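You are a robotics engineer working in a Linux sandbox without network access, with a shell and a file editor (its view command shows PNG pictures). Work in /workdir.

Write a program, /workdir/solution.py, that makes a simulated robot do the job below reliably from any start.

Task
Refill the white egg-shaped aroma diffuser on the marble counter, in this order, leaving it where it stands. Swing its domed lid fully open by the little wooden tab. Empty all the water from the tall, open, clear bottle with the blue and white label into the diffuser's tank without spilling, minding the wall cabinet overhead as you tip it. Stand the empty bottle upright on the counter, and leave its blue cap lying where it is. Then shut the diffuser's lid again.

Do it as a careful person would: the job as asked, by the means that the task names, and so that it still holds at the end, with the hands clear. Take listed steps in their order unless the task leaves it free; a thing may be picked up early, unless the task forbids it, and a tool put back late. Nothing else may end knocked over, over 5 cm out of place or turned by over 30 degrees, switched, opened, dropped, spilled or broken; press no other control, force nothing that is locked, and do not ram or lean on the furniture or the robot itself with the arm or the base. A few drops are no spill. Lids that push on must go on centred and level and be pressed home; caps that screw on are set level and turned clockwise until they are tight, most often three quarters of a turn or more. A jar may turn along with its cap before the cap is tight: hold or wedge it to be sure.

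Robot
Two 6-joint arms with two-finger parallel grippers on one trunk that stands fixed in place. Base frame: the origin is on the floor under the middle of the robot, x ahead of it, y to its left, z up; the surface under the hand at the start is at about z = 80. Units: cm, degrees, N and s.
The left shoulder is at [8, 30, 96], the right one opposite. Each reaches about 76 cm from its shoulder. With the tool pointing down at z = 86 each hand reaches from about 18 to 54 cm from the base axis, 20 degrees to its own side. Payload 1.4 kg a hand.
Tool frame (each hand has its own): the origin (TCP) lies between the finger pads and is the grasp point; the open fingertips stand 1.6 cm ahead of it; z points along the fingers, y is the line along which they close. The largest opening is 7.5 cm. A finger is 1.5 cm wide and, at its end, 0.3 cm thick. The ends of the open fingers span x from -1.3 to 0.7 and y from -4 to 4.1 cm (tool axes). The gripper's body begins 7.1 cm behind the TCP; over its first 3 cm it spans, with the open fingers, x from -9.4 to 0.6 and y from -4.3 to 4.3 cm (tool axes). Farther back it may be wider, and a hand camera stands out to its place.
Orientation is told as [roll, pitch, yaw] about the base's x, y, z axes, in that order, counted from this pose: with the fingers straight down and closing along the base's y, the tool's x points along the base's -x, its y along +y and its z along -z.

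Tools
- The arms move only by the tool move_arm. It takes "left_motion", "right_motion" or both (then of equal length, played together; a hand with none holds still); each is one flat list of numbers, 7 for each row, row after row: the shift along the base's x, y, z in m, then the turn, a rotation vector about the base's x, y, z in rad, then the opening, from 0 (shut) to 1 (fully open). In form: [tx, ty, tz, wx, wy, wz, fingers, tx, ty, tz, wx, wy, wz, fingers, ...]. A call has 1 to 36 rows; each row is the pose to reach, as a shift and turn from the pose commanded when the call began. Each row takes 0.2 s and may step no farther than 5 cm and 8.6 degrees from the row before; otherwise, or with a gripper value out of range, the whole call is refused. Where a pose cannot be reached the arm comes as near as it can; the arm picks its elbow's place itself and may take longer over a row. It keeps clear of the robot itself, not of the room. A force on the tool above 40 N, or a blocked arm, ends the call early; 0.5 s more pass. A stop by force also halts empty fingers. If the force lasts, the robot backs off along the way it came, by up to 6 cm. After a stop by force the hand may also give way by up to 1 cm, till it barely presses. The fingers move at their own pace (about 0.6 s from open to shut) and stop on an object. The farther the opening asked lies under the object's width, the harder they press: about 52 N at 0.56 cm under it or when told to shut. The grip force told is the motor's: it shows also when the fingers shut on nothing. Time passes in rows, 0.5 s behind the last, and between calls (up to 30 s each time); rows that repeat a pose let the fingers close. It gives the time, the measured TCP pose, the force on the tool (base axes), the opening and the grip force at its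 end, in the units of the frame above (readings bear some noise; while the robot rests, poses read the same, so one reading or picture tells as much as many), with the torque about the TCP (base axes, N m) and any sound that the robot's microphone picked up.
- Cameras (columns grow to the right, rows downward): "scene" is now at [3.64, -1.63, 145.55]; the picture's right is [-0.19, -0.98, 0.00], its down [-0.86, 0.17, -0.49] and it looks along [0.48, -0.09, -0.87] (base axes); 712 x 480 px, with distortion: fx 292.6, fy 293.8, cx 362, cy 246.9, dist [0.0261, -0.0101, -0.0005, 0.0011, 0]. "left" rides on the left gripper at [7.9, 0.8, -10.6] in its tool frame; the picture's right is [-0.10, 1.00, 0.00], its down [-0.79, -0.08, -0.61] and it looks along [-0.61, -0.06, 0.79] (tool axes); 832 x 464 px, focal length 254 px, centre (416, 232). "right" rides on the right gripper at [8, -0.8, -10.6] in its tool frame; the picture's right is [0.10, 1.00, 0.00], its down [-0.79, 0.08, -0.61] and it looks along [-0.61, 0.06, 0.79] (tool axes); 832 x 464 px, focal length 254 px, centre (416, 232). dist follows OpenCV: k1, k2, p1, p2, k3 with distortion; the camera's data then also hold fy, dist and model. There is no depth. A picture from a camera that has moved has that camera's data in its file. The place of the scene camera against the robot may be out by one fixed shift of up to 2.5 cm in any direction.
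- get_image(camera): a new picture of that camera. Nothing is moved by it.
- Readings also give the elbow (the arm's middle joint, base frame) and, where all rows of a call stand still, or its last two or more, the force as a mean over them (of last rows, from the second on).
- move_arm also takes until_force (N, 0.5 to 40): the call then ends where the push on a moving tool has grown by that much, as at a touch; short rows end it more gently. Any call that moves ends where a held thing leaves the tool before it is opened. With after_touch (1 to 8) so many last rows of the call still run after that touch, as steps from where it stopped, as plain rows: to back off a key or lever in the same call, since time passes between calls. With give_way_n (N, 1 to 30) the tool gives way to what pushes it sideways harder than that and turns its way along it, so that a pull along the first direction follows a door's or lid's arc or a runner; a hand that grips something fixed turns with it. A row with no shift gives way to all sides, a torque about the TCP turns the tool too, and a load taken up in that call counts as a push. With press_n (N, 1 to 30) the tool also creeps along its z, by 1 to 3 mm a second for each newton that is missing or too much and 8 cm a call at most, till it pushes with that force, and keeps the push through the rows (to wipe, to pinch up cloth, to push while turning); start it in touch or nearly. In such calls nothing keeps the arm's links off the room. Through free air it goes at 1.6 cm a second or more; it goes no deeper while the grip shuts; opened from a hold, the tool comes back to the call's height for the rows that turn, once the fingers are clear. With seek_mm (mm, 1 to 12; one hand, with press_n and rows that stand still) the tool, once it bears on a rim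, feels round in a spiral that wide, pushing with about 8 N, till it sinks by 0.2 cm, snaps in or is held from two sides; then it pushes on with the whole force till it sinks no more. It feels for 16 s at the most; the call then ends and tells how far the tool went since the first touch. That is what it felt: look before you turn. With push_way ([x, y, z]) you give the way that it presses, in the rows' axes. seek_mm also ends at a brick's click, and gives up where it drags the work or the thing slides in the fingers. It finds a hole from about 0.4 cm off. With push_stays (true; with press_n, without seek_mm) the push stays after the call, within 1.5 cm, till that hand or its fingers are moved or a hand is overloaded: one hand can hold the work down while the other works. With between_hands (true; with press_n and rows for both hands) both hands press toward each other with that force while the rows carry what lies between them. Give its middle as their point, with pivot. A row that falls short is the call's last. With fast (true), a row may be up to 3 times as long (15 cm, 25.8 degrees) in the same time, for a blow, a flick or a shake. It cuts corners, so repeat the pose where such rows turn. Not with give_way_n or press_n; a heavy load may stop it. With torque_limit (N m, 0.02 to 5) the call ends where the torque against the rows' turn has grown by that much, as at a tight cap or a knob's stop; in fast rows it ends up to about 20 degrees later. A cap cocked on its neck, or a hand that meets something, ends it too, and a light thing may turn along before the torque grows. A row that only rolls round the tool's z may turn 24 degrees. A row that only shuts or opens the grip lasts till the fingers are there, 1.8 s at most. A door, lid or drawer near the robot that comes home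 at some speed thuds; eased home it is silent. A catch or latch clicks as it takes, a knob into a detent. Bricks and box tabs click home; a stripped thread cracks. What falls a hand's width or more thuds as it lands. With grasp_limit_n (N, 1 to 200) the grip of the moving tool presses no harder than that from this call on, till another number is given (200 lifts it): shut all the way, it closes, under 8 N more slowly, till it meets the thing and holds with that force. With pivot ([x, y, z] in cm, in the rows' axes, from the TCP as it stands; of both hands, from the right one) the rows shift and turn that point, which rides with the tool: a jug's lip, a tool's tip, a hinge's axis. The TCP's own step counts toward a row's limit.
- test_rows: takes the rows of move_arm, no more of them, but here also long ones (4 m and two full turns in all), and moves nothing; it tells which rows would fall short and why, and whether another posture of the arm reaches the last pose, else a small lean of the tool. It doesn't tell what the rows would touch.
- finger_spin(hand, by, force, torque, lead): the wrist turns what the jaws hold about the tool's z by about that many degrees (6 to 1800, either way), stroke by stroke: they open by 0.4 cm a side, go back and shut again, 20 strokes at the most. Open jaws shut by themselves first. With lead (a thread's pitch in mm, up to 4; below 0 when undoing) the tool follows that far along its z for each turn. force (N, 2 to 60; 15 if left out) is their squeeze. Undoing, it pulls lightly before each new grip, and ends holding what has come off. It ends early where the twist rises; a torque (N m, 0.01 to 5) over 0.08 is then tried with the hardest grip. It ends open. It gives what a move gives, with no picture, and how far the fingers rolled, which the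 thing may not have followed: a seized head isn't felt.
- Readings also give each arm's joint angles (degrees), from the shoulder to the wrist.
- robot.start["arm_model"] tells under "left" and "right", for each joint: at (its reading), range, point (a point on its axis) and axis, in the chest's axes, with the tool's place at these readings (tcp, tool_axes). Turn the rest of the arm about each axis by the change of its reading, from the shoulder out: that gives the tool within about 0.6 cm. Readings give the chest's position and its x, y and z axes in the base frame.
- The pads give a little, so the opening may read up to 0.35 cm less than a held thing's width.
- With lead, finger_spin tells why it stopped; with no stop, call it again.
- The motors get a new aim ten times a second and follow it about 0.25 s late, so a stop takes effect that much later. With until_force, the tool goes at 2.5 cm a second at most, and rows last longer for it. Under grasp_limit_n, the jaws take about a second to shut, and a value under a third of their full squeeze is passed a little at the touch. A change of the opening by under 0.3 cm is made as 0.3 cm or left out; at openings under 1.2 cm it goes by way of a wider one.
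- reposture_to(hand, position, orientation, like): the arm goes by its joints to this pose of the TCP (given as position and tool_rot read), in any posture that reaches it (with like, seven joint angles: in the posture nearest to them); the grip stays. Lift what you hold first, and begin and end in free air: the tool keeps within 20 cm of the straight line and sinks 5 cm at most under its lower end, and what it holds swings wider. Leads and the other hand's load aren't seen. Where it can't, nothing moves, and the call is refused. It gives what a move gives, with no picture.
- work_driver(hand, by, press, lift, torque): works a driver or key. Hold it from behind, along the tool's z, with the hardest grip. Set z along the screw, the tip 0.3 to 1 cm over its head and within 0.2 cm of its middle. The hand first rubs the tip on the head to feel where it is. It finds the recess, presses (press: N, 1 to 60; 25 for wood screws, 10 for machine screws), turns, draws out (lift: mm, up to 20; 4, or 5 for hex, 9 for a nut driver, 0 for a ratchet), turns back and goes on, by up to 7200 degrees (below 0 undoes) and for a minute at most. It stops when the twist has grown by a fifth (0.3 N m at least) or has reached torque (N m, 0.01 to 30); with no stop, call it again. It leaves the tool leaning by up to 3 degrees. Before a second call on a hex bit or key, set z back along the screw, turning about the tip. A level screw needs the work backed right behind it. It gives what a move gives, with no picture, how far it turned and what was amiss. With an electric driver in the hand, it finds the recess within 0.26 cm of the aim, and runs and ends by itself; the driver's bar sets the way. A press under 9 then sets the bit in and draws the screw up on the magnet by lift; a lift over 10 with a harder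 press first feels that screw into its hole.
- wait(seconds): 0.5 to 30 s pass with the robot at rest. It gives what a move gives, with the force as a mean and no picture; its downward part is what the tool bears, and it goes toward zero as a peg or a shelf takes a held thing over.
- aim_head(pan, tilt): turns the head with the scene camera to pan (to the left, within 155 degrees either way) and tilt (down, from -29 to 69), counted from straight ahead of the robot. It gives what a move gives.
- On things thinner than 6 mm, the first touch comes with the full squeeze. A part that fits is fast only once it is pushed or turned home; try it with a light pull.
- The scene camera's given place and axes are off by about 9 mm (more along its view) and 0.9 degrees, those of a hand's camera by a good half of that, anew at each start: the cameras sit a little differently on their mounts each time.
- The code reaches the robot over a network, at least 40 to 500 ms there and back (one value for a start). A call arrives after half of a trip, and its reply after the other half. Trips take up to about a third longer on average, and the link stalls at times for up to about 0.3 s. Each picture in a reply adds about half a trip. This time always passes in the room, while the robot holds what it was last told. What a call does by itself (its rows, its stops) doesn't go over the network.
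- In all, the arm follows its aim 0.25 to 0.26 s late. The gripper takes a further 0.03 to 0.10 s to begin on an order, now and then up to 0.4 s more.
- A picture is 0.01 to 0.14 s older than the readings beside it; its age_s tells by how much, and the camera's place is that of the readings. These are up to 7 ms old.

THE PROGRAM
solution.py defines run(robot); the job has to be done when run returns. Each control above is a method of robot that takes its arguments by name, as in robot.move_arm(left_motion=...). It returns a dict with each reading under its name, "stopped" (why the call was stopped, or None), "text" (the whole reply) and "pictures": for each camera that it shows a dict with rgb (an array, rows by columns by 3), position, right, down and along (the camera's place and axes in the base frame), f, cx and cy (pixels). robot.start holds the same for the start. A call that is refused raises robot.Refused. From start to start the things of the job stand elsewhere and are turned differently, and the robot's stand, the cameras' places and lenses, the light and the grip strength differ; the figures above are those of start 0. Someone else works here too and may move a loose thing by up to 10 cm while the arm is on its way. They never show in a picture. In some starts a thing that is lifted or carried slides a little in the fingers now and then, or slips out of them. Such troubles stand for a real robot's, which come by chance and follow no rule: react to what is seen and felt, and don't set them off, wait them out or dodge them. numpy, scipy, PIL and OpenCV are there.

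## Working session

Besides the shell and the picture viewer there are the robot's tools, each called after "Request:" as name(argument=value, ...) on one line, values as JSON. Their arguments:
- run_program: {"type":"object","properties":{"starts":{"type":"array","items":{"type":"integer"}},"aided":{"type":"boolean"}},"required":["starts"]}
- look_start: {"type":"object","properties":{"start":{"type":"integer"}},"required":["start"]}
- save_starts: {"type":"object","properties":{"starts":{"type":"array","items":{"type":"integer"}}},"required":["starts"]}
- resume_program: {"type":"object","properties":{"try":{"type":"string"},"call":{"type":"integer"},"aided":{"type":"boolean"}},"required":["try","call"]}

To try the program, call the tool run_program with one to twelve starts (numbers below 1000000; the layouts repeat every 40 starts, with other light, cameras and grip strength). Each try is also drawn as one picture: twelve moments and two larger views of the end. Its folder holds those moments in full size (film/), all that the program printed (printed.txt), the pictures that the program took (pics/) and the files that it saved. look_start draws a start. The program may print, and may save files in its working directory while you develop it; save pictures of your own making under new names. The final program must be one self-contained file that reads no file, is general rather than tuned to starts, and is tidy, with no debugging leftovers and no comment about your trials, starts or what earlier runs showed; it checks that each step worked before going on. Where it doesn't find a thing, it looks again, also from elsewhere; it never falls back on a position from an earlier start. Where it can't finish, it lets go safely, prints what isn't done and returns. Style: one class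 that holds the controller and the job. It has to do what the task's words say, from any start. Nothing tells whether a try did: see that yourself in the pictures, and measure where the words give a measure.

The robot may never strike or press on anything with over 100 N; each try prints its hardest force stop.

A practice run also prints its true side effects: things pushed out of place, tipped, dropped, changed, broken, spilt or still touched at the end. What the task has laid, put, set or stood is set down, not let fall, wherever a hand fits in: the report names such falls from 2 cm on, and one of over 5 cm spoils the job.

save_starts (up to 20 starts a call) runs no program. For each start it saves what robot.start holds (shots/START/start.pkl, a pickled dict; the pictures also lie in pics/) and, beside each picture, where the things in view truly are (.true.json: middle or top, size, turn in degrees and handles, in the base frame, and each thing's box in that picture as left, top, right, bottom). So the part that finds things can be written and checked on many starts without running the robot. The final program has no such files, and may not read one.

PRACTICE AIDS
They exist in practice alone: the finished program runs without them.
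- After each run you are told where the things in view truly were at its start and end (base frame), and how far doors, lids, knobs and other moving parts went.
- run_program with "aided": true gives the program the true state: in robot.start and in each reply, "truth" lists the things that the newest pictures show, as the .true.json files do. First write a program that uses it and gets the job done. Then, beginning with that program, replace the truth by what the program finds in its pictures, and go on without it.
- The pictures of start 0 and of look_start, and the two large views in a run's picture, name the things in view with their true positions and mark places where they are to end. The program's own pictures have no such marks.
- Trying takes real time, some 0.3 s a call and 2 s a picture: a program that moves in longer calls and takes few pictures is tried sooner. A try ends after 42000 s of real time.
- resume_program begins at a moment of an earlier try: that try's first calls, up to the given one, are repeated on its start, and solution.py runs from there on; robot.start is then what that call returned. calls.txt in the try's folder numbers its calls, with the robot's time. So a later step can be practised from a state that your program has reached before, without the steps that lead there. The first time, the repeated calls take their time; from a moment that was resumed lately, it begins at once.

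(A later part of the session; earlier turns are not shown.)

View /workdir/v/a.png

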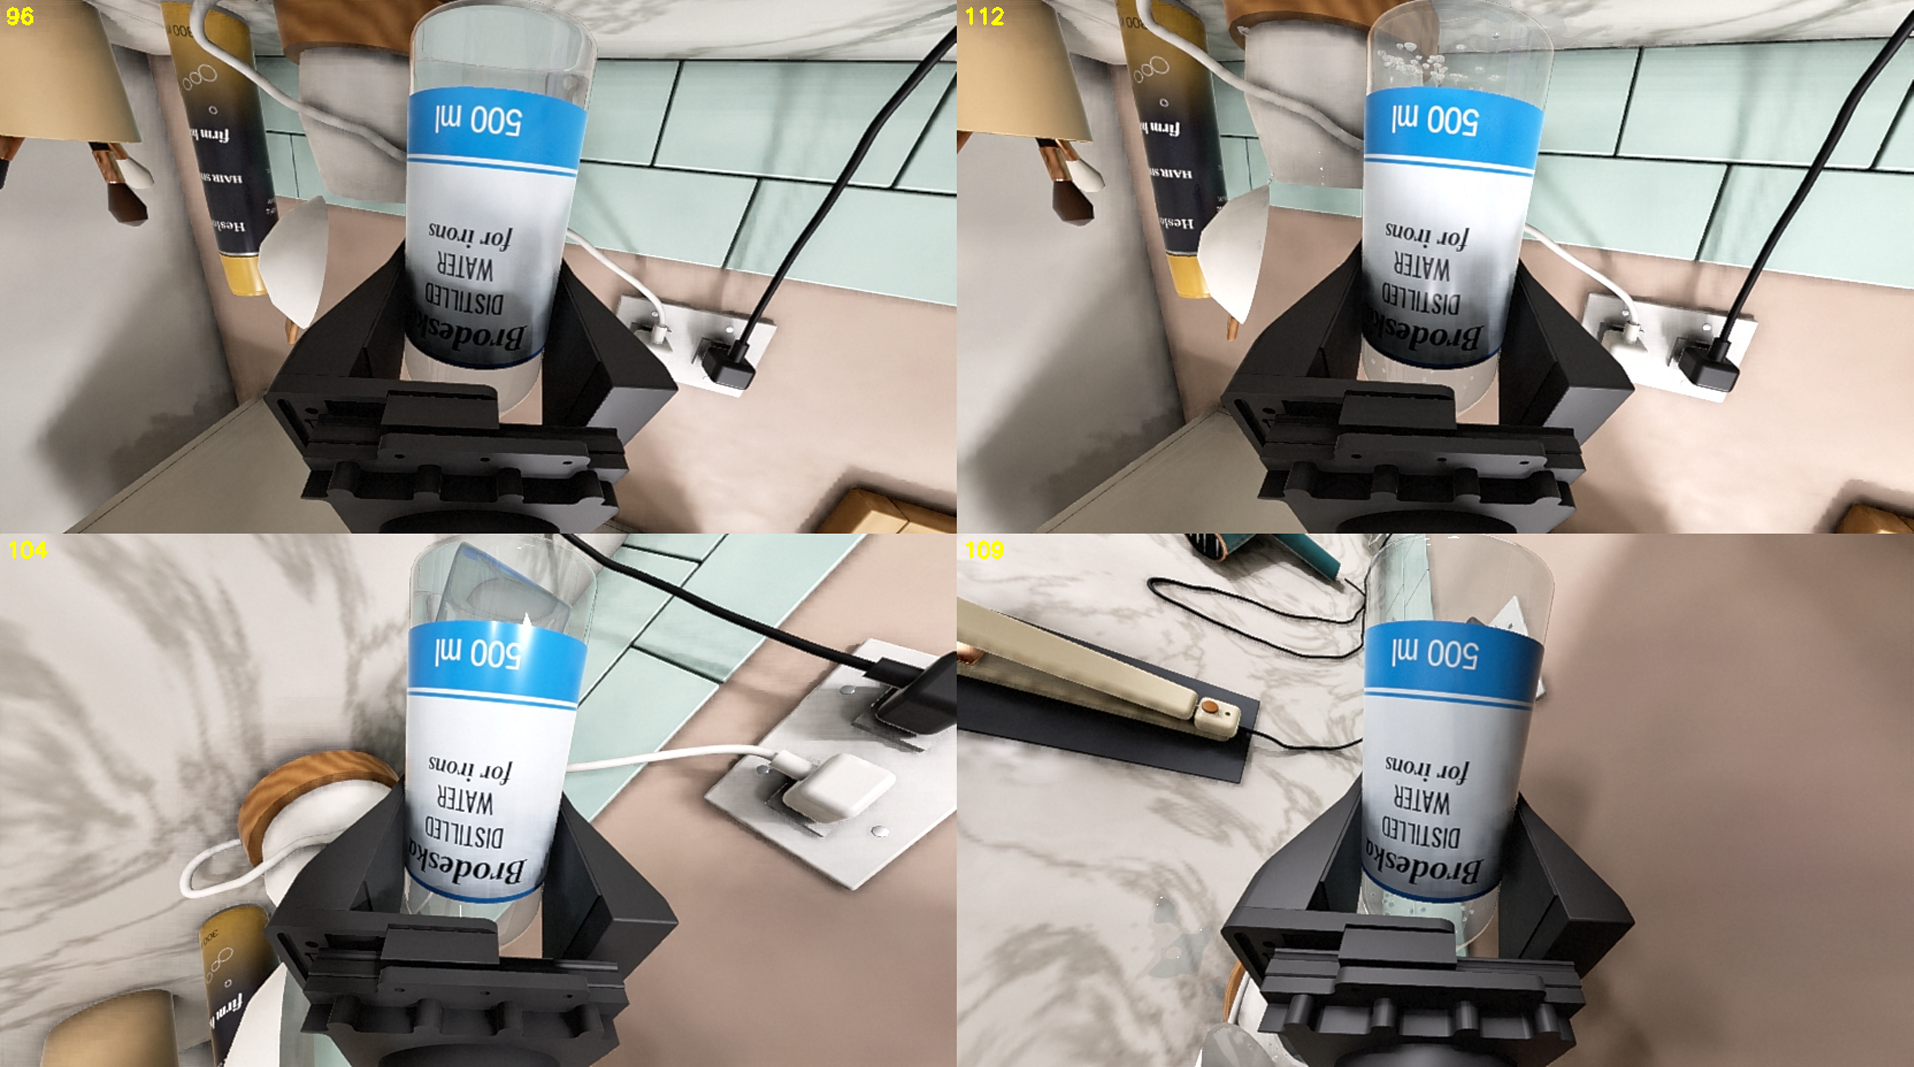

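```bash
cd /workdir && ls && wc src/*.py
```

```text
build.sh
crops.py
dev
dev033.py
devnew.py
ex.sh
final.sh
keep
mont.py
pics
runs
shots
solution.py
solution_033.py
src
src_028
src_029
src_032
src_033
src_before_028
start0
tab.py
v
  317  2311 15554 src/00_head.py
  605  4179 36007 src/10_vision.py
  100   553  5286 src/20_motion.py
  277  2035 16968 src/30_plan.py
  323  1579 15814 src/40_job.py
 1622 10657 89629 total
```

```bash
cd /workdir && cat src/00_head.py src/30_plan.py
```

```text
"""Refill the aroma diffuser: open its lid, empty the bottle into it, stand the bottle up, shut the lid.

Lengths are in cm and angles in radians. One Kalman filter holds where the things are and how far
the arms and cameras are from their readings; it is fed by fitting outlines to the pictures. Every
motion is planned with the arm's own kinematics against a model of the room.
"""
import math
from types import SimpleNamespace

import cv2
import numpy as np
from scipy.ndimage import distance_transform_edt, grey_erosion, map_coordinates
from scipy.spatial.transform import Rotation

DEG = math.pi / 180
UP = np.array([0.0, 0.0, 1.0])
HANDS = ("right", "left")
CAMERAS = ("scene",) + HANDS
OTHER = {"right": "left", "left": "right"}
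SIDE = {"right": 1, "left": -1}
THINGS = ("bottle", "diffuser")

# The arm, from the shoulder out.
ARM_BASE = {hand: np.array([6.0, -30.0 * side, 96.0]) for hand, side in SIDE.items()}
SHOULDER, UPPER_ARM, FOREARM, WRIST, HAND, CRANK = 2.0, 26.4, 25.22, 7.4, 16.62, 4.4
FOREARM_BEND = 13.76 * DEG
JOINT_LOW = np.radians([-140, -84, 24, -86, 8, -116])
JOINT_HIGH = np.radians([140, 114, 166, 86, 172, 116])
# How far friction makes each joint trail its command, and how much more for each cm of reach.
JOINT_FRICTION = np.radians([[0.2, 0, 0.5, 0.33, 0.24, 0.28], [0, 0.019, 0, 0, 0, 0]])
# The trunk's platform and shoulders as boxes (middle, half size), alike to the left and right.
TRUNK = np.array([[[0, 0, 80], [17.0, 43, 6.5]], [[0, 30, 80], [11.5, 4.5, 21]]])
REST = np.radians([-4, -36, 119, 62, 90, 0])
# Where the head looks, and how the arms are turned from their rest, to see the counter anew.
LOOKS = ((-12, 50, [0, 0, 0, 0, 0, 0]), (-25, 56, [14, 0, -6, 4, 0, 0]), (0, 46, [4, -6, 0, -6, -15, 0]))
TOOL_DOWN = np.diag([-1.0, 1.0, -1.0])
FULL_OPENING, LONGEST_STRIDE = 7.5, 3.5
CAMERA_PLACE = {"right": np.array([8.02, -0.75, -10.52]), "left": np.array([7.91, 0.86, -10.63])}
CAMERA_AXES = {hand: np.array([[0.0975 * side, 0.9952, 0.0], [-0.7871, 0.0771 * side, -0.612],
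                               [-0.6091, 0.0596 * side, 0.7908]]).T for hand, side in SIDE.items()}
# A finger's outline as its own camera sees it (tool axes, y counted outward from the pad).
FINGER_OUTLINE = np.array([[-3.51, 0, -2.4], [-0.7, 0, 1.6], [0.59, 0, 1.6], [0.59, 0.26, 1.6],
                           [0.71, 0.66, -1.22], [0.74, 1.88, -4.2]])
FINGER_HULL = np.vstack([FINGER_OUTLINE, [[0.8, 2.6, -5.4], [0.8, 2.6, -6.5], [0.8, 0, -6.5], [-5, 0, -4]]])
PALM_HULL = np.array([[x, y, z] for x in (-9.2, 0.8) for y in (-4.5, 4.5) for z in (-5.4, -8.3)])
# Points on the ends of the shut fingers.
FINGERTIP = np.array([0.0, 0.0, 1.6])
FINGERTIP_POINTS = np.array([[0.6 - share * (1.3 + 0.7 * back), side * (0.26 + 0.145 * back), 1.6 - back]
                             for back in (0, 0.25, 0.5, 0.8, 1.1, 1.5, 1.9, 2.4, 3.0, 3.8)
                             for share in (0, 0.3, 0.65, 1) for side in (1, -1)])
# Balls (x, y, z, radius) that hold a finger and the rest of the hand; the first of them are the fingers' ends.
FINGER_BALLS = np.array([[-0.45, 0.13, 1.35, 0.3], [0.35, 0.13, 1.35, 0.3], [-1.3, 0.2, 0, 0.45], [0.3, 0.2, 0, 0.45],
                         [-2.3, 0.35, -1.5, 0.6], [0.2, 0.35, -1.5, 0.6], [-3.3, 0.6, -3.2, 0.9],
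                         [-0.1, 0.7, -3.2, 1.0], [-0.4, 1.3, -5.2, 1.4], [-4.2, 1.3, -5, 1.4], [-7.7, 1.2, -5.3, 1.5]])
TIP_BALLS = 14
HAND_BALLS = np.array([[x, y, -7.2, 1.8] for x in (-7.8, -4.3, -0.7) for y in (-3.2, 0, 3.2)]
                      + [[-4.4, 0, z, 3.1] for z in (-10.5, -13.5, -16.5)]
                      + [[8.6, 0, -11.8, 2.6], [4.8, 0, -12.6, 1.8], [1.2, 0, -13, 1.8]])

# The furniture, and the centimetre grid on which the things that stand about are mapped.
COUNTER, COUNTER_DEPTH = 80.0, 55.0
MAP_CORNER, MAP_SIZE = np.array([15.0, -62.0, COUNTER]), (72, 112, 40)
TILE_HEIGHT, TALLEST = 15.08, 24.0
CABINET_HEIGHT, CABINET_DEPTH = 50.0, 25.0
SOCKET_HEIGHT, PLUGS_HALF = 22.0, np.array([4.0, 6.0, 3.2])
TILE_THICKNESS = 0.8

# The diffuser as (radius, height) profiles; its x axis points from the hinge to the tab.
FOOT_PROFILE = np.array([[5.34, 0.0], [6.08, 1.2], [5.9, 3.6]])
BODY_PROFILE = np.array([[5.28, 3.6], [5.56, 5.5], [5.22, 8.3], [4.63, 11.0]])
DOME_PROFILE = np.array([[4.62, 11.05], [3.25, 12.9], [1.8, 13.65], [0.3, 14.1]])
HINGE = np.array([-4.8, 0.0, 11.1])
TAB_MIDDLE, TAB_HALF = np.array([4.94, 0.0, 11.5]), np.array([0.79, 1.11, 0.18])
# Where its cord turns toward the socket.
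CORD_LOOP = np.array([-10.0, 0.0, 2.5])
LID_OPEN, OPEN_WITHIN, SHUT_WITHIN = 105 * DEG, 7 * DEG, 3.5 * DEG
# Ways to touch the lid: at a spot of the dome or (None) at the tab, with shut fingers (0) or one open finger.
LIFTING = ((None, 0), (None, 1), (None, -1))
SHUTTING = (((2.0, 0.0), 0), ((1.5, 3.0), 0), ((1.5, -3.0), 0)) + LIFTING
DIFFUSER_SPREAD = [2.5, 2.5, 0.15, 1.3 * DEG, 1.3 * DEG, 0.25]

# The bottle: its profile, and the heights of its blue band, label line and neck ring.
BOTTLE_RADIUS, BOTTLE_HEIGHT, NECK_RADIUS = 3.39, 18.8, 1.51
BOTTLE_PROFILE = np.array([[3.4, 0.0], [3.4, 13.5], [1.6, 17.0], [1.5, 18.8]])
BOTTLE_BALLS = np.array([[0, 0, 2.4, 3.8], [0, 0, 5.5, 3.7], [0, 0, 8.5, 3.7], [0, 0, 11.5, 3.7], [0, 0, 15, 2.7],
                         [0, 0, 17.6, 1.8]])
BAND_LOW, BAND_HIGH, LABEL_TOP, NECK_RING = 2.49, 4.12, 11.45, 17.31
LIP = np.array([1.25, 0.0, BOTTLE_HEIGHT])
BOTTLE_SPREAD = [2.5, 2.5, 0.03, 0.003, 0.003]
# How far a thing may have been nudged on the counter, and the bottle may have slid in the fingers.
NUDGE = {"diffuser": np.array([0.9, 0.9, 0, 0.005, 0.005, 0.05]), "bottle": np.array([0.9, 0.9, 0, 0, 0])}
SLIP, SLIDES = np.array([1.2, 0.05, 0.8, 5 * DEG, 8 * DEG]), (0, 2, 4, -2)
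# Ways to hold it (the tool's dip, the height of the grip), and from how far behind and above the hand may come.
GRIPS = ((13 * DEG, 9.1), (18 * DEG, 7.8), (7 * DEG, 10.4))
APPROACHES = ((7.0, 1.5), (5.0, 6.0))
LIFT, SQUEEZE = 4.0, 20
# The pour: the tilt; how far the lip stays short of the tank's middle, and over its rim; how much it draws
# back for each cm that it has to be higher; how much that matters, as a longer fall splashes; and how
# little room will do round the balls that stand for the hand and the bottle.
POUR = np.array([[0, 11, 12, 0, 0.1, 0.5],
                 [15, 8.7, 10.8, 0, 0.1, 0.5],
                 [30, 6.2, 8.7, 0, 0.1, 0.5],
                 [44, 4.0, 6.5, 0, 0.1, 0.5],
                 [56, 2.7, 5.2, 0, 0.1, 0.5],
                 [68, 1.6, 4.3, 0, 0.1, 0.3],
                 [80, 0.6, 3.2, 0.1, 0.6, -0.2],
                 [92, 0.1, 2.4, 0.3, 3.5, -0.6],
                 [102, 0.7, 2.1, 0.45, 4, -0.6],
                 [109, 0.5, 1.9, 0.35, 2.5, -0.6],
                 [115, 0.35, 1.8, 0.2, 0.8, -0.2],
                 [120, 0.15, 1.8, 0.1, 0.3, 0],
                 [125, 0.05, 1.8, 0.1, 0.15, 0.2],
                 [129, 0, 1.8, 0.1, 0.1, 0.2]]) * [DEG, 1, 1, 1, 1, 1]
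# The tilts at which the aim is checked while no water runs yet, and then the tilt row by row:
# in one brisk sweep, as a thin stream splashes.
DRY_TILTS = np.radians([44, 68])
WET_TILTS = np.radians(np.r_[69, 71, 74, np.linspace(78, 103, 6), 107, 109, 110, 111, 112, np.linspace(113.6, 129, 8)])
# The soft arm rises as the water leaves, so it aims that much lower.
RELIEF = np.interp(WET_TILTS, np.radians([93, 107]), [0, 0.5])
DRAINED = 124 * DEG

# Plans that cost less than EASY need no better; those over FEASIBLE touch something or overrun a joint.
EASY, FEASIBLE = 2.5, 50
MOST_STEPS = 18

# Kinds of outline, told along the outline's outward normal.
COOLER, WARMER, BLUE_LINE, ANY_EDGE, TILE_EDGE, BRIGHTER = range(6)
# The rings round the bottle: radius, height, number of points and kind.
BOTTLE_RINGS = ((BOTTLE_RADIUS, BAND_LOW, 48, COOLER), (BOTTLE_RADIUS, BAND_HIGH, 48, WARMER),
                (BOTTLE_RADIUS, LABEL_TOP, 48, BLUE_LINE), (NECK_RADIUS, NECK_RING, 24, BLUE_LINE))


def unit(v):
    return v / (np.linalg.norm(v, axis=-1, keepdims=True) + 1e-12)


def about(axis, angle):
    """Rotation matrices about the x (0), y (1) or z (2) axis."""
    angle = np.asarray(angle, float)
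    i, j = (axis + 1) % 3, (axis + 2) % 3
    m = np.zeros(angle.shape + (3, 3))
    m[..., axis, axis] = 1
    m[..., i, i] = m[..., j, j] = np.cos(angle)
    m[..., j, i] = np.sin(angle)
    m[..., i, j] = -m[..., j, i]
    return m


def turn(vector):
    """The rotation matrices of rotation vectors."""
    return Rotation.from_rotvec(vector).as_matrix()


def turn_vector(matrix):
    return Rotation.from_matrix(matrix).as_rotvec()


def tilted(xy):
    return turn([xy[0], xy[1], 0.0])


def rotate(matrix, vector):
    return np.einsum("...ij,...j->...i", matrix, vector)


def along(points, at):
    """Places on the broken lines through rows of points, with at running from 0 to 1."""
    at = np.asarray(at) * (points.shape[-2] - 1)
    k = np.minimum(at.astype(int), points.shape[-2] - 2)
    return points[..., k, :] + (points[..., k + 1, :] - points[..., k, :]) * (at - k)[..., None]


def paced(points, lengths, at):
    """Places on a broken line whose legs count for these lengths, with at running from 0 to 1."""
    return along(points, np.interp(at, np.r_[0, np.cumsum(lengths)] / lengths.sum(), np.linspace(0, 1, len(points))))


def tool_axes(heading, dip, roll):
    """Axes of a tool that points at a heading, dips under the level and is rolled about its fingers."""
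    return about(2, heading) @ about(1, np.asarray(dip) - math.pi / 2) @ TOOL_DOWN @ about(2, roll)


def circle(radius, height, count=32):
    a = np.arange(count) * 2 * math.pi / count
    return np.column_stack([radius * np.cos(a), radius * np.sin(a), np.full(count, height)])


def revolve(profile):
    return np.vstack([circle(r, z) for r, z in profile])


def profile_distance(profile, points):
    """Signed distance, a little short at the edges, from the convex solid that a profile sweeps out."""
    r, z = np.hypot(points[..., 0], points[..., 1]), points[..., 2]
    side = -np.inf
    for (r0, z0), (r1, z1) in zip(profile[:-1], profile[1:]):
        side = np.maximum(side, ((r - r0) * (z1 - z0) - (z - z0) * (r1 - r0)) / math.hypot(r1 - r0, z1 - z0))
    return np.maximum(side, np.maximum(profile[0, 1] - z, z - profile[-1, 1]))


def box_distance(middle, half, points):
    d = np.abs(points - middle) - half
    return np.linalg.norm(np.maximum(d, 0), axis=-1) + np.minimum(d.max(-1), 0)


def forward(hand, q):
    """The joints' places and the tool's pose for joint angles q (any leading shape)."""
    side, q = SIDE[hand], np.asarray(q, float)
    swing = about(2, side * q[..., 0])
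    pitch = q[..., 1] + q[..., 2] + q[..., 3]
    shoulder = ARM_BASE[hand] + SHOULDER * swing[..., 0]
    elbow = shoulder + UPPER_ARM * (swing @ about(1, q[..., 1]))[..., 2]
    wrist = elbow + FOREARM * (swing @ about(1, q[..., 1] + q[..., 2] - FOREARM_BEND))[..., 2]
    link = swing @ about(1, pitch)
    knuckle = wrist + WRIST * link[..., 2]
    axes = link @ about(0, side * (q[..., 4] - math.pi / 2)) @ about(2, side * q[..., 5])
    tcp = knuckle + HAND * axes[..., 2] + CRANK * axes[..., 0]
    return SimpleNamespace(shoulder=shoulder, elbow=elbow, wrist=wrist, knuckle=knuckle,
                           motor=-link[..., 0], tcp=tcp, axes=axes)


def inverse(hand, tcp, axes):
    """Joint angles for tool poses; a pose out of reach gets an elbow angle below its range."""
    side = SIDE[hand]
    w = tcp - HAND * axes[..., 2] - CRANK * axes[..., 0] - ARM_BASE[hand]
    swing = np.arctan2(w[..., 1], w[..., 0])
    local = about(2, -swing) @ axes
    z, x = local[..., 2], local[..., 0]
    pitch = np.arctan2(z[..., 0], z[..., 2]) % (2 * math.pi)
    u = np.hypot(w[..., 0], w[..., 1]) - SHOULDER - WRIST * np.sin(pitch)
    v = w[..., 2] - WRIST * np.cos(pitch)
    c = (u * u + v * v - UPPER_ARM ** 2 - FOREARM ** 2) / (2 * UPPER_ARM * FOREARM)
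    bend = np.arccos(np.clip(c, -1, 1))
    lift = np.arctan2(u, v) - np.arctan2(FOREARM * np.sin(bend), UPPER_ARM + FOREARM * np.cos(bend))
    elbow = bend + FOREARM_BEND - np.maximum(c - 1, 0)
    x0 = np.stack([np.cos(pitch), np.zeros_like(pitch), -np.sin(pitch)], -1)
    roll = np.arctan2((x * np.cross(z, x0)).sum(-1), (x * x0).sum(-1))
    return np.stack([side * swing, lift, elbow, pitch - lift - elbow,
                     math.pi / 2 - side * np.arcsin(np.clip(z[..., 1], -1, 1)), side * roll], -1)


def strides(hand, path):
    """How far the tool goes from each posture to the next; a turn of 2 degrees counts for about a cm."""
    arm = forward(hand, path)
    turns = np.linalg.norm(turn_vector(arm.axes[1:] @ arm.axes[:-1].transpose(0, 2, 1)), axis=1)
    return np.maximum(np.linalg.norm(np.diff(arm.tcp, axis=0), axis=1), turns * 28)


def friction(q):
    """How far each joint may trail its command in a posture."""
    arm = forward("right", q)
    return JOINT_FRICTION[0] + JOINT_FRICTION[1] * np.linalg.norm((arm.knuckle - arm.shoulder)[:2])


def joint_room(q):
    """How far the joint nearest to an end of its range is from it."""
    return np.minimum(q - JOINT_LOW, JOINT_HIGH - q).min(-1)


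def shortfall(value, wanted, leeway=0.0):
    """A cost that grows as a margin is used up, and is unbearable once its leeway is gone too."""
    return 4 * np.maximum(1 - value / wanted, 0) ** 2 + 120 * np.maximum(-value / wanted, 0) + 1000 * (value < -leeway)


def cheapest_path(layers, toll):
    """The cheapest way through layers of costs on a grid, by one cell a layer at most; toll is by axis."""
    offsets = np.indices((3,) * len(toll)) - 1
    fees = np.tensordot(toll, np.abs(offsets), 1)
    totals = [layers[0]]
    for layer in layers[1:]:
        totals.append(layer + grey_erosion(totals[-1], structure=-fees, mode="nearest"))
    cells = [np.array(np.unravel_index(np.argmin(totals[-1]), layers[0].shape))]
    for total in totals[-2::-1]:
        near = np.clip(cells[-1] + offsets.reshape(len(toll), -1).T, 0, np.array(total.shape) - 1)
        cells.append(near[np.argmin(total[tuple(near.T)] + fees.ravel())])
    return np.array(cells[::-1]), totals[-1].min() / len(layers)


def smoothed(points, cost):
    """A path with its corners rounded off as far as that costs little."""
    limit = cost(points) + 0.25
    for _ in range(12):
        rounder = np.vstack([points[0], (points[:-2] + 4 * points[1:-1] + points[2:]) / 6, points[-1]])
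        if cost(rounder) > limit:
            break
        points = rounder
    return points


def grid(*axes):
    return np.stack(np.meshgrid(*axes, indexing="ij"), -1)


class DiffuserRefill:
    """The controller and the job. A step that does not go as planned raises RuntimeError and is tried anew."""

    def __init__(self, robot):
        self.robot = robot
        self.random = np.random.default_rng(0)
        self.joints, self.width = {}, {}
        self.read(robot.start)
        self.command = {hand: self.joints[hand].copy() for hand in HANDS}
        self.sag = {hand: np.zeros(6) for hand in HANDS}
< truncated lines 304-354 >
...return profile_distance(BOTTLE_PROFILE, (points - foot) @ axes)

    def gaps(self, hand, q, width=None, held=None, bottle=True, swinging=None, finger=0, pouring=False):
        """How clear the arm is of everything in each of these postures.

        held is the pose in the hand of a bottle yet to be taken; bottle=False leaves the bottle out;
        swinging is the lid's angle while the fingertips, or that of one finger, work at it;
        pouring lets the bottle close to the tank.
        """
        held = self.bottle_in_hand() if held is None and bottle and self.holder == hand else held
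        centres, radii = self.spheres(self.arm(hand, q), self.opening[hand] if width is None else width, held)
        wall, number = self.get("wall")[0], np.arange(len(radii))
        tips = (number < TIP_BALLS) & (finger * (-1) ** number >= 0)
        other = self.arm(OTHER[hand], self.joints[OTHER[hand]])
        cabinet = np.array([wall, 0, COUNTER + CABINET_HEIGHT + 40]), np.array([CABINET_DEPTH + 1, 90, 41])
        distances = [centres[..., 2] - COUNTER + 0.8, centres[..., 1] - self.side_wall,
                     wall - centres[..., 0] + np.where(tips, TILE_THICKNESS, -0.3), box_distance(*cabinet, centres),
                     *(box_distance(*box, np.abs(centres)) for box in TRUNK), self.from_clutter(centres),
                     np.linalg.norm(centres - (other.knuckle + other.tcp) / 2, axis=-1) - 13]
        if pouring:
            in_bottle = number >= len(radii) - len(BOTTLE_BALLS)
            distances += [self.from_diffuser(centres) + 9 * in_bottle, self.from_lid(centres) + 0.6 * in_bottle]
        elif swinging is None:
            distances.append(self.from_diffuser(centres))
        else:
            distances.append(self.from_diffuser(centres, swinging) + 0.6 + 9 * tips)
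        if bottle and held is None:
            distances.append(self.from_bottle(centres))
        return (np.minimum.reduce(distances) - radii).min(-1)

    def wariness(self, hand, q):
        """A cost for coming near the postures in which the arm has been stopped."""
        return sum(12 * np.exp(-(((q - stop) / (15 * DEG)) ** 2).sum(-1)) for stop in self.stops[hand])

    def strain(self, hand, q, least=0.5, **case):
        """The cost of postures: how near they come to things, to the ends of the joints and to a straight elbow."""
        stretch = np.maximum(2 - q[..., 2] / JOINT_LOW[2], 0)
        cost = shortfall(joint_room(q), 6 * DEG) + 4 * stretch ** 2 + self.wariness(hand, q)
        able = cost < 1000
        cost[able] += shortfall(self.gaps(hand, q[able], **case) - least, 2.5 - least, 1.6)
        return cost

    def route(self, hand, start, goal, spread, postures=lambda q: q):
        """Postures from start to goal, by way of two points chosen for a short and clear path."""
        ends = np.array([start, goal])
        floor = min(0.8, self.gaps(hand, postures(ends)).min() - 0.3)
        for attempt in range(4):
            vias, width = along(ends, [1 / 3, 2 / 3]), np.array([spread, spread]) * (1 + 0.4 * attempt)
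            for turn_of_search in range(9):
                tries = vias + width * self.random.normal(size=(200, 2, len(start)))
                tries[0] = vias
                lines = np.concatenate([np.tile(ends[:1], (200, 1, 1)), tries, np.tile(ends[1:], (200, 1, 1))], 1)
                q = postures(along(lines, np.linspace(0, 1, 31)))
                arm, gaps, room = forward(hand, q), self.gaps(hand, q), joint_room(q)
                steps = sum(np.linalg.norm(np.diff(p, axis=1), axis=-1) for p in (arm.tcp, arm.knuckle, 8 * q))
                worry = (1 + np.maximum(3 - gaps, 0) ** 2 + 60 * np.maximum(floor + 0.4 - gaps, 0)
                         + 600 * np.maximum(DEG - room, 0) + self.wariness(hand, q))
                order = np.argsort(((steps + 1) * np.maximum(worry[:, 1:], worry[:, :-1])).sum(1))
                vias, width = tries[order[0]], 0.3 * width + 0.6 * tries[order[:15]].std(0)
                if turn_of_search == 0 and order[0] == 0 and gaps[0].min() > 3:
                    break
            q = postures(along(lines[order[0]], np.linspace(0, 1, 61)))
            if self.gaps(hand, q).min() > floor and joint_room(q).min() > min(0, joint_room(q[[0, -1]]).min() - 0.001):
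                return q
        raise RuntimeError(f"no clear way for the {hand} arm")

    # ------------------------------------------------------------------ planning for the lid

    @staticmethod
    def on_tab(points, angle, way):
        """Where in the lid's frame each set of fingertip points bears on the tab, and how doubtful that is.

        way is 1 for the tab's underside and -1 for its top.
        """
        tip = np.tile(TAB_MIDDLE, (len(points), 1))

        def top(slack):
            outside = np.maximum(points[..., 0] + tip[:, :1] - TAB_MIDDLE[0] - TAB_HALF[0],
                                 np.abs(points[..., 1]) - TAB_HALF[1])
            return (way * points[..., 2] - 3 * np.maximum(outside - slack, 0)).max(1)

        for _ in range(4):
            tip[:, 2] = TAB_MIDDLE[2] - way * (TAB_HALF[2] + top(0))
            placed = points + tip[:, None]
            gap = profile_distance(DOME_PROFILE, placed).min(1)
            if angle < 20 * DEG:
                below = (placed - HINGE) @ about(1, -angle).T + HINGE
                gap = np.minimum(gap, profile_distance(BODY_PROFILE, below).min(1))
            tip[:, 0] = np.clip(tip[:, 0] + 0.15 - gap, 4.4, 7.0)
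        return tip, top(0.15) - top(-0.6) + 3 * np.maximum(0.05 - gap, 0)

    @staticmethod
    def on_dome(points, spot):
        """Where in the lid's frame each set of fingertip points bears on a spot of the dome, and the doubt in it."""
        def top(slack):
            surface = np.interp(np.linalg.norm(points[..., :2] + spot, axis=-1) - slack, *DOME_PROFILE[::-1].T, right=0)
            return (surface - points[..., 2]).max(1)

        return np.outer(top(0), UP) + [*spot, 0], top(0.25) - top(-0.25)

    def on_lid(self, plan, axes, angle):
        """For each set of tool axes, the TCP at which the fingertips bear on the lid, and how doubtful that is."""
        origin, lid_axes = self.lid(angle=angle)
        points = FINGERTIP_POINTS - FINGERTIP
        points[:, 1] *= plan.finger * points[:, 1] >= 0
        points = points @ np.swapaxes(lid_axes.T @ axes, -1, -2)
        tip, doubt = self.on_dome(points, plan.spot) if plan.spot else self.on_tab(points, angle, plan.way)
        return origin + tip @ lid_axes.T - axes @ plan.tip, doubt

    def swing_costs(self, plan, axes, angle):
        """What it costs to push the lid as planned, at one of its angles, with each of some sets of tool axes."""
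        hand, (origin, lid_axes) = plan.hand, self.lid(angle=angle)
        tip = [*plan.spot, DOME_PROFILE[2, 1]] if plan.spot else TAB_MIDDLE + [0.2, 0, -0.5 * plan.way]
        rough = self.solve(hand, origin + lid_axes @ tip - axes @ plan.tip, axes)
        able = (joint_room(rough) > -3 * DEG) & (plan.way * axes[:, :, 2] @ lid_axes[:, 2] > -0.8)
        costs = np.full(len(axes), 2000.0)
        if able.any():
            tcp, doubt = self.on_lid(plan, axes[able], angle)
            lid = max(angle, self.get("lid")[0]) if plan.way > 0 else angle
            reach = np.linalg.norm(tcp - ARM_BASE[hand], axis=1)
            strain = self.strain(hand, self.solve(hand, tcp, axes[able]), width=plan.opening, swinging=lid,
                                 finger=plan.finger, bottle=plan.bottle)
            costs[able] = 3 * doubt ** 2 + 1000 * (doubt > 2.2) + (reach / 70) ** 3 + strain
        return costs * (3 if angle == plan.angles[0] else 1)

    def plan_swing(self, start, end, bottle=True):
        """The hand, the touch and the hand's turn at each angle that best push the lid from start to end."""
        way, plans = np.sign(end - start), []
        angles = np.linspace(start, end, math.ceil(abs(end - start) / (10.6 * DEG)) + 1)
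        choices = np.radians(grid(np.arange(-72, 89, 8), np.arange(-16, 65, 8), np.arange(-108, 109, 12)))
        axes = tool_axes(*choices.reshape(-1, 3).T)
        for spot, finger in LIFTING if way > 0 else SHUTTING:
            tip = FINGERTIP + [0, finger * FULL_OPENING / 2, 0]
            for hand in HANDS:
                plan = SimpleNamespace(hand=hand, spot=spot, finger=finger, way=way, angles=angles, bottle=bottle,
                                       opening=abs(finger) * FULL_OPENING, tip=tip)
                layers = np.array([self.swing_costs(plan, axes, angle) for angle in angles])
                cells, plan.cost = cheapest_path(layers.reshape((-1,) + choices.shape[:-1]), [0.4, 0.4, 0.15])
                plan.turns = choices[tuple(cells.T)]
                plans.append(plan)
            plan = min(plans, key=lambda plan: plan.cost)
            if plan.cost < EASY:
                break
        plan.turns = smoothed(plan.turns, lambda turns: np.mean(
            [self.swing_costs(plan, tool_axes(*one[:, None]), angle) for one, angle in zip(turns, angles)]))
        return plan

    def swing_postures(self, plan, angles, leads=0.0):
        """The postures of a swing at these angles of the lid, with the fingertips that far ahead of the touch."""
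        postures = []
        for angle, lead in np.broadcast(angles, leads):
            at = np.clip((angle - plan.angles[0]) / (plan.angles[-1] - plan.angles[0]), 0, 1)
            axes = tool_axes(*along(plan.turns, [at]).T)
            tcp = self.on_lid(plan, axes, angle)[0] + lead * plan.way * self.lid(angle=angle)[1][:, 2]
            postures.append(self.solve(plan.hand, tcp, axes)[0])
        return np.array(postures)

    def fully_open(self):
        """The angle at which the lid meets its stop, or the wall if that comes first."""
        angles = np.linspace(LID_OPEN, math.pi / 2, 16)
        origin, axes = self.lid(angle=angles)
        reach = (origin[:, None] + revolve(DOME_PROFILE) @ np.swapaxes(axes, 1, 2))[..., 0].max(1)
        return angles[reach < self.get("wall")[0] + TILE_THICKNESS].max(initial=angles[-1])

    def way_out(self, hand, q):
        """The two shifts that best get the fingers clear of the diffuser, and the arm of the standing bottle."""
        arm, ends = self.arm(hand, q), [np.zeros(3)]
        fingers = arm.tcp + (FINGERTIP_POINTS + np.sign(FINGERTIP_POINTS) * [0, self.opening[hand] / 2, 0]) @ arm.axes.T
        centres, radii = self.spheres(arm, self.opening[hand])
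        clear_of_bottle = (self.from_bottle(centres) - radii).min() > 0.5
        for length in (2.2, 3.2):
            lengths = np.linspace(0, length, 8)[1:]
            shifts = ends[-1] + unit(self.random.normal(size=(400, 1, 3))) * lengths[:, None]
            free = np.minimum(self.from_diffuser(fingers + shifts[..., None, :]).min(-1),
                              (self.from_bottle(centres + shifts[..., None, :]) - radii).min(-1) + 0.4)
            strain = self.strain(hand, self.shifted(hand, q, shifts), swinging=self.get("lid")[0],
                                 bottle=clear_of_bottle)
            ease = (free / (lengths + 0.6)).min(1)
            ends.append(shifts[np.argmax(ease + 5 * np.minimum(ease, 0.2) - 0.18 * strain.mean(1)), -1])
        return np.array(ends[1:])

    def shifted(self, hand, q, shifts):
        """The postures in which the tool is shifted from where it is in another."""
        arm = self.arm(hand, q)
        return self.solve(hand, arm.tcp + shifts, arm.axes)

    # ------------------------------------------------------------------ planning for the bottle

    @staticmethod
    def held_by(grip):
        """The bottle's foot and axes in the hand that has taken it in one of the GRIPS."""
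        axes = tool_axes(0, grip[0], 0).T
        return axes @ [0, 0, -grip[1]], axes

    def holding(self, hand, held, foot, axes):
        """The postures that give a held bottle these poses."""
        tool = axes @ held[1].T
        return self.solve(hand, foot - rotate(tool, held[0]), tool)

    def beside(self, hand, held, foot, approach, share):
        """The postures that lie a share of an approach (heading, length, rise) short of holding an upright bottle."""
        share, axes = np.asarray(share)[..., None], about(2, approach[..., 0])
        shift = share ** 2 * approach[..., 2:] * UP - share * approach[..., 1:2] * axes[..., 0]
        return self.holding(hand, held, foot + shift, axes)

    def standing_costs(self, hand, held, places):
        """For each place on the counter, the cost and approach of the best way to take or leave the bottle there."""
        approaches = np.array([[heading * DEG, *way] for heading in range(-100, 101, 8) for way in APPROACHES])
        feet = np.column_stack([places, np.full(len(places), COUNTER)])[:, None]
        postures = [self.beside(hand, held, feet + lift * UP, approaches, share)
                    for share, lift in ((0, 0), (0.5, 0), (1, 0), (0, LIFT))]
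        cost = sum(self.strain(hand, q, width=FULL_OPENING, bottle=False) for q in postures)
        cost += 0.5 * (postures[0][..., 4] - math.pi / 2) ** 2 + 0.7 * approaches[:, 2]
        return cost.min(1), approaches[cost.argmin(1)]

    def pour_postures(self, hand, held, stages, choices):
        """Postures at rows of POUR, for choices of heading, way of tipping from it, extra height and shift aside."""
        tilt, short, height, carry = np.moveaxis(stages, -1, 0)[:4]
        heading, side, extra, aside = np.moveaxis(choices, -1, 0)
        toward = about(2, heading + side)
        tipped = toward @ about(1, tilt)
        origin, axes = self.diffuser()
        offset = np.stack([-short - carry * extra, aside, height + extra], -1)
        lip = origin + axes @ (BODY_PROFILE[-1, 1] * UP) + rotate(toward, offset)
        return self.holding(hand, held, lip - tipped @ LIP, tipped @ about(2, -side))

    def plan_pour(self, hand, held):
        """The best way for this hand to tip the bottle over the open tank."""
        def costs(stage, choices):
            _, side, extra, aside = np.moveaxis(choices, -1, 0)
            risk = extra * (1 + 0.2 * extra) + aside ** 2 + 0.4 * np.cos(side) ** 2
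            return risk * stage[4] + self.strain(hand, self.pour_postures(hand, held, stage, choices), least=stage[5],
                                                 width=2 * BOTTLE_RADIUS, held=held, pouring=True)

        choices = grid(np.radians(np.arange(-100, 101, 10)), np.radians(np.arange(-90, 91, 10)),
                       [0, 1, 2.2, 4, 6], [-1.6, -0.8, 0, 0.8, 1.6])
        cells, cost = cheapest_path(np.array([costs(stage, choices) for stage in POUR]), [0.4, 0.4, 0.1, 0.2])
        path = smoothed(choices[tuple(cells.T)],
                        lambda path: np.mean([costs(stage, one[None]) for stage, one in zip(POUR, path)]))
        overhang = ((PALM_HULL - held[0]) @ held[1][:, 2]).max() - BOTTLE_HEIGHT
        return SimpleNamespace(choices=path, cost=cost + 2 * max(overhang - 0.9, 0) ** 2)
```

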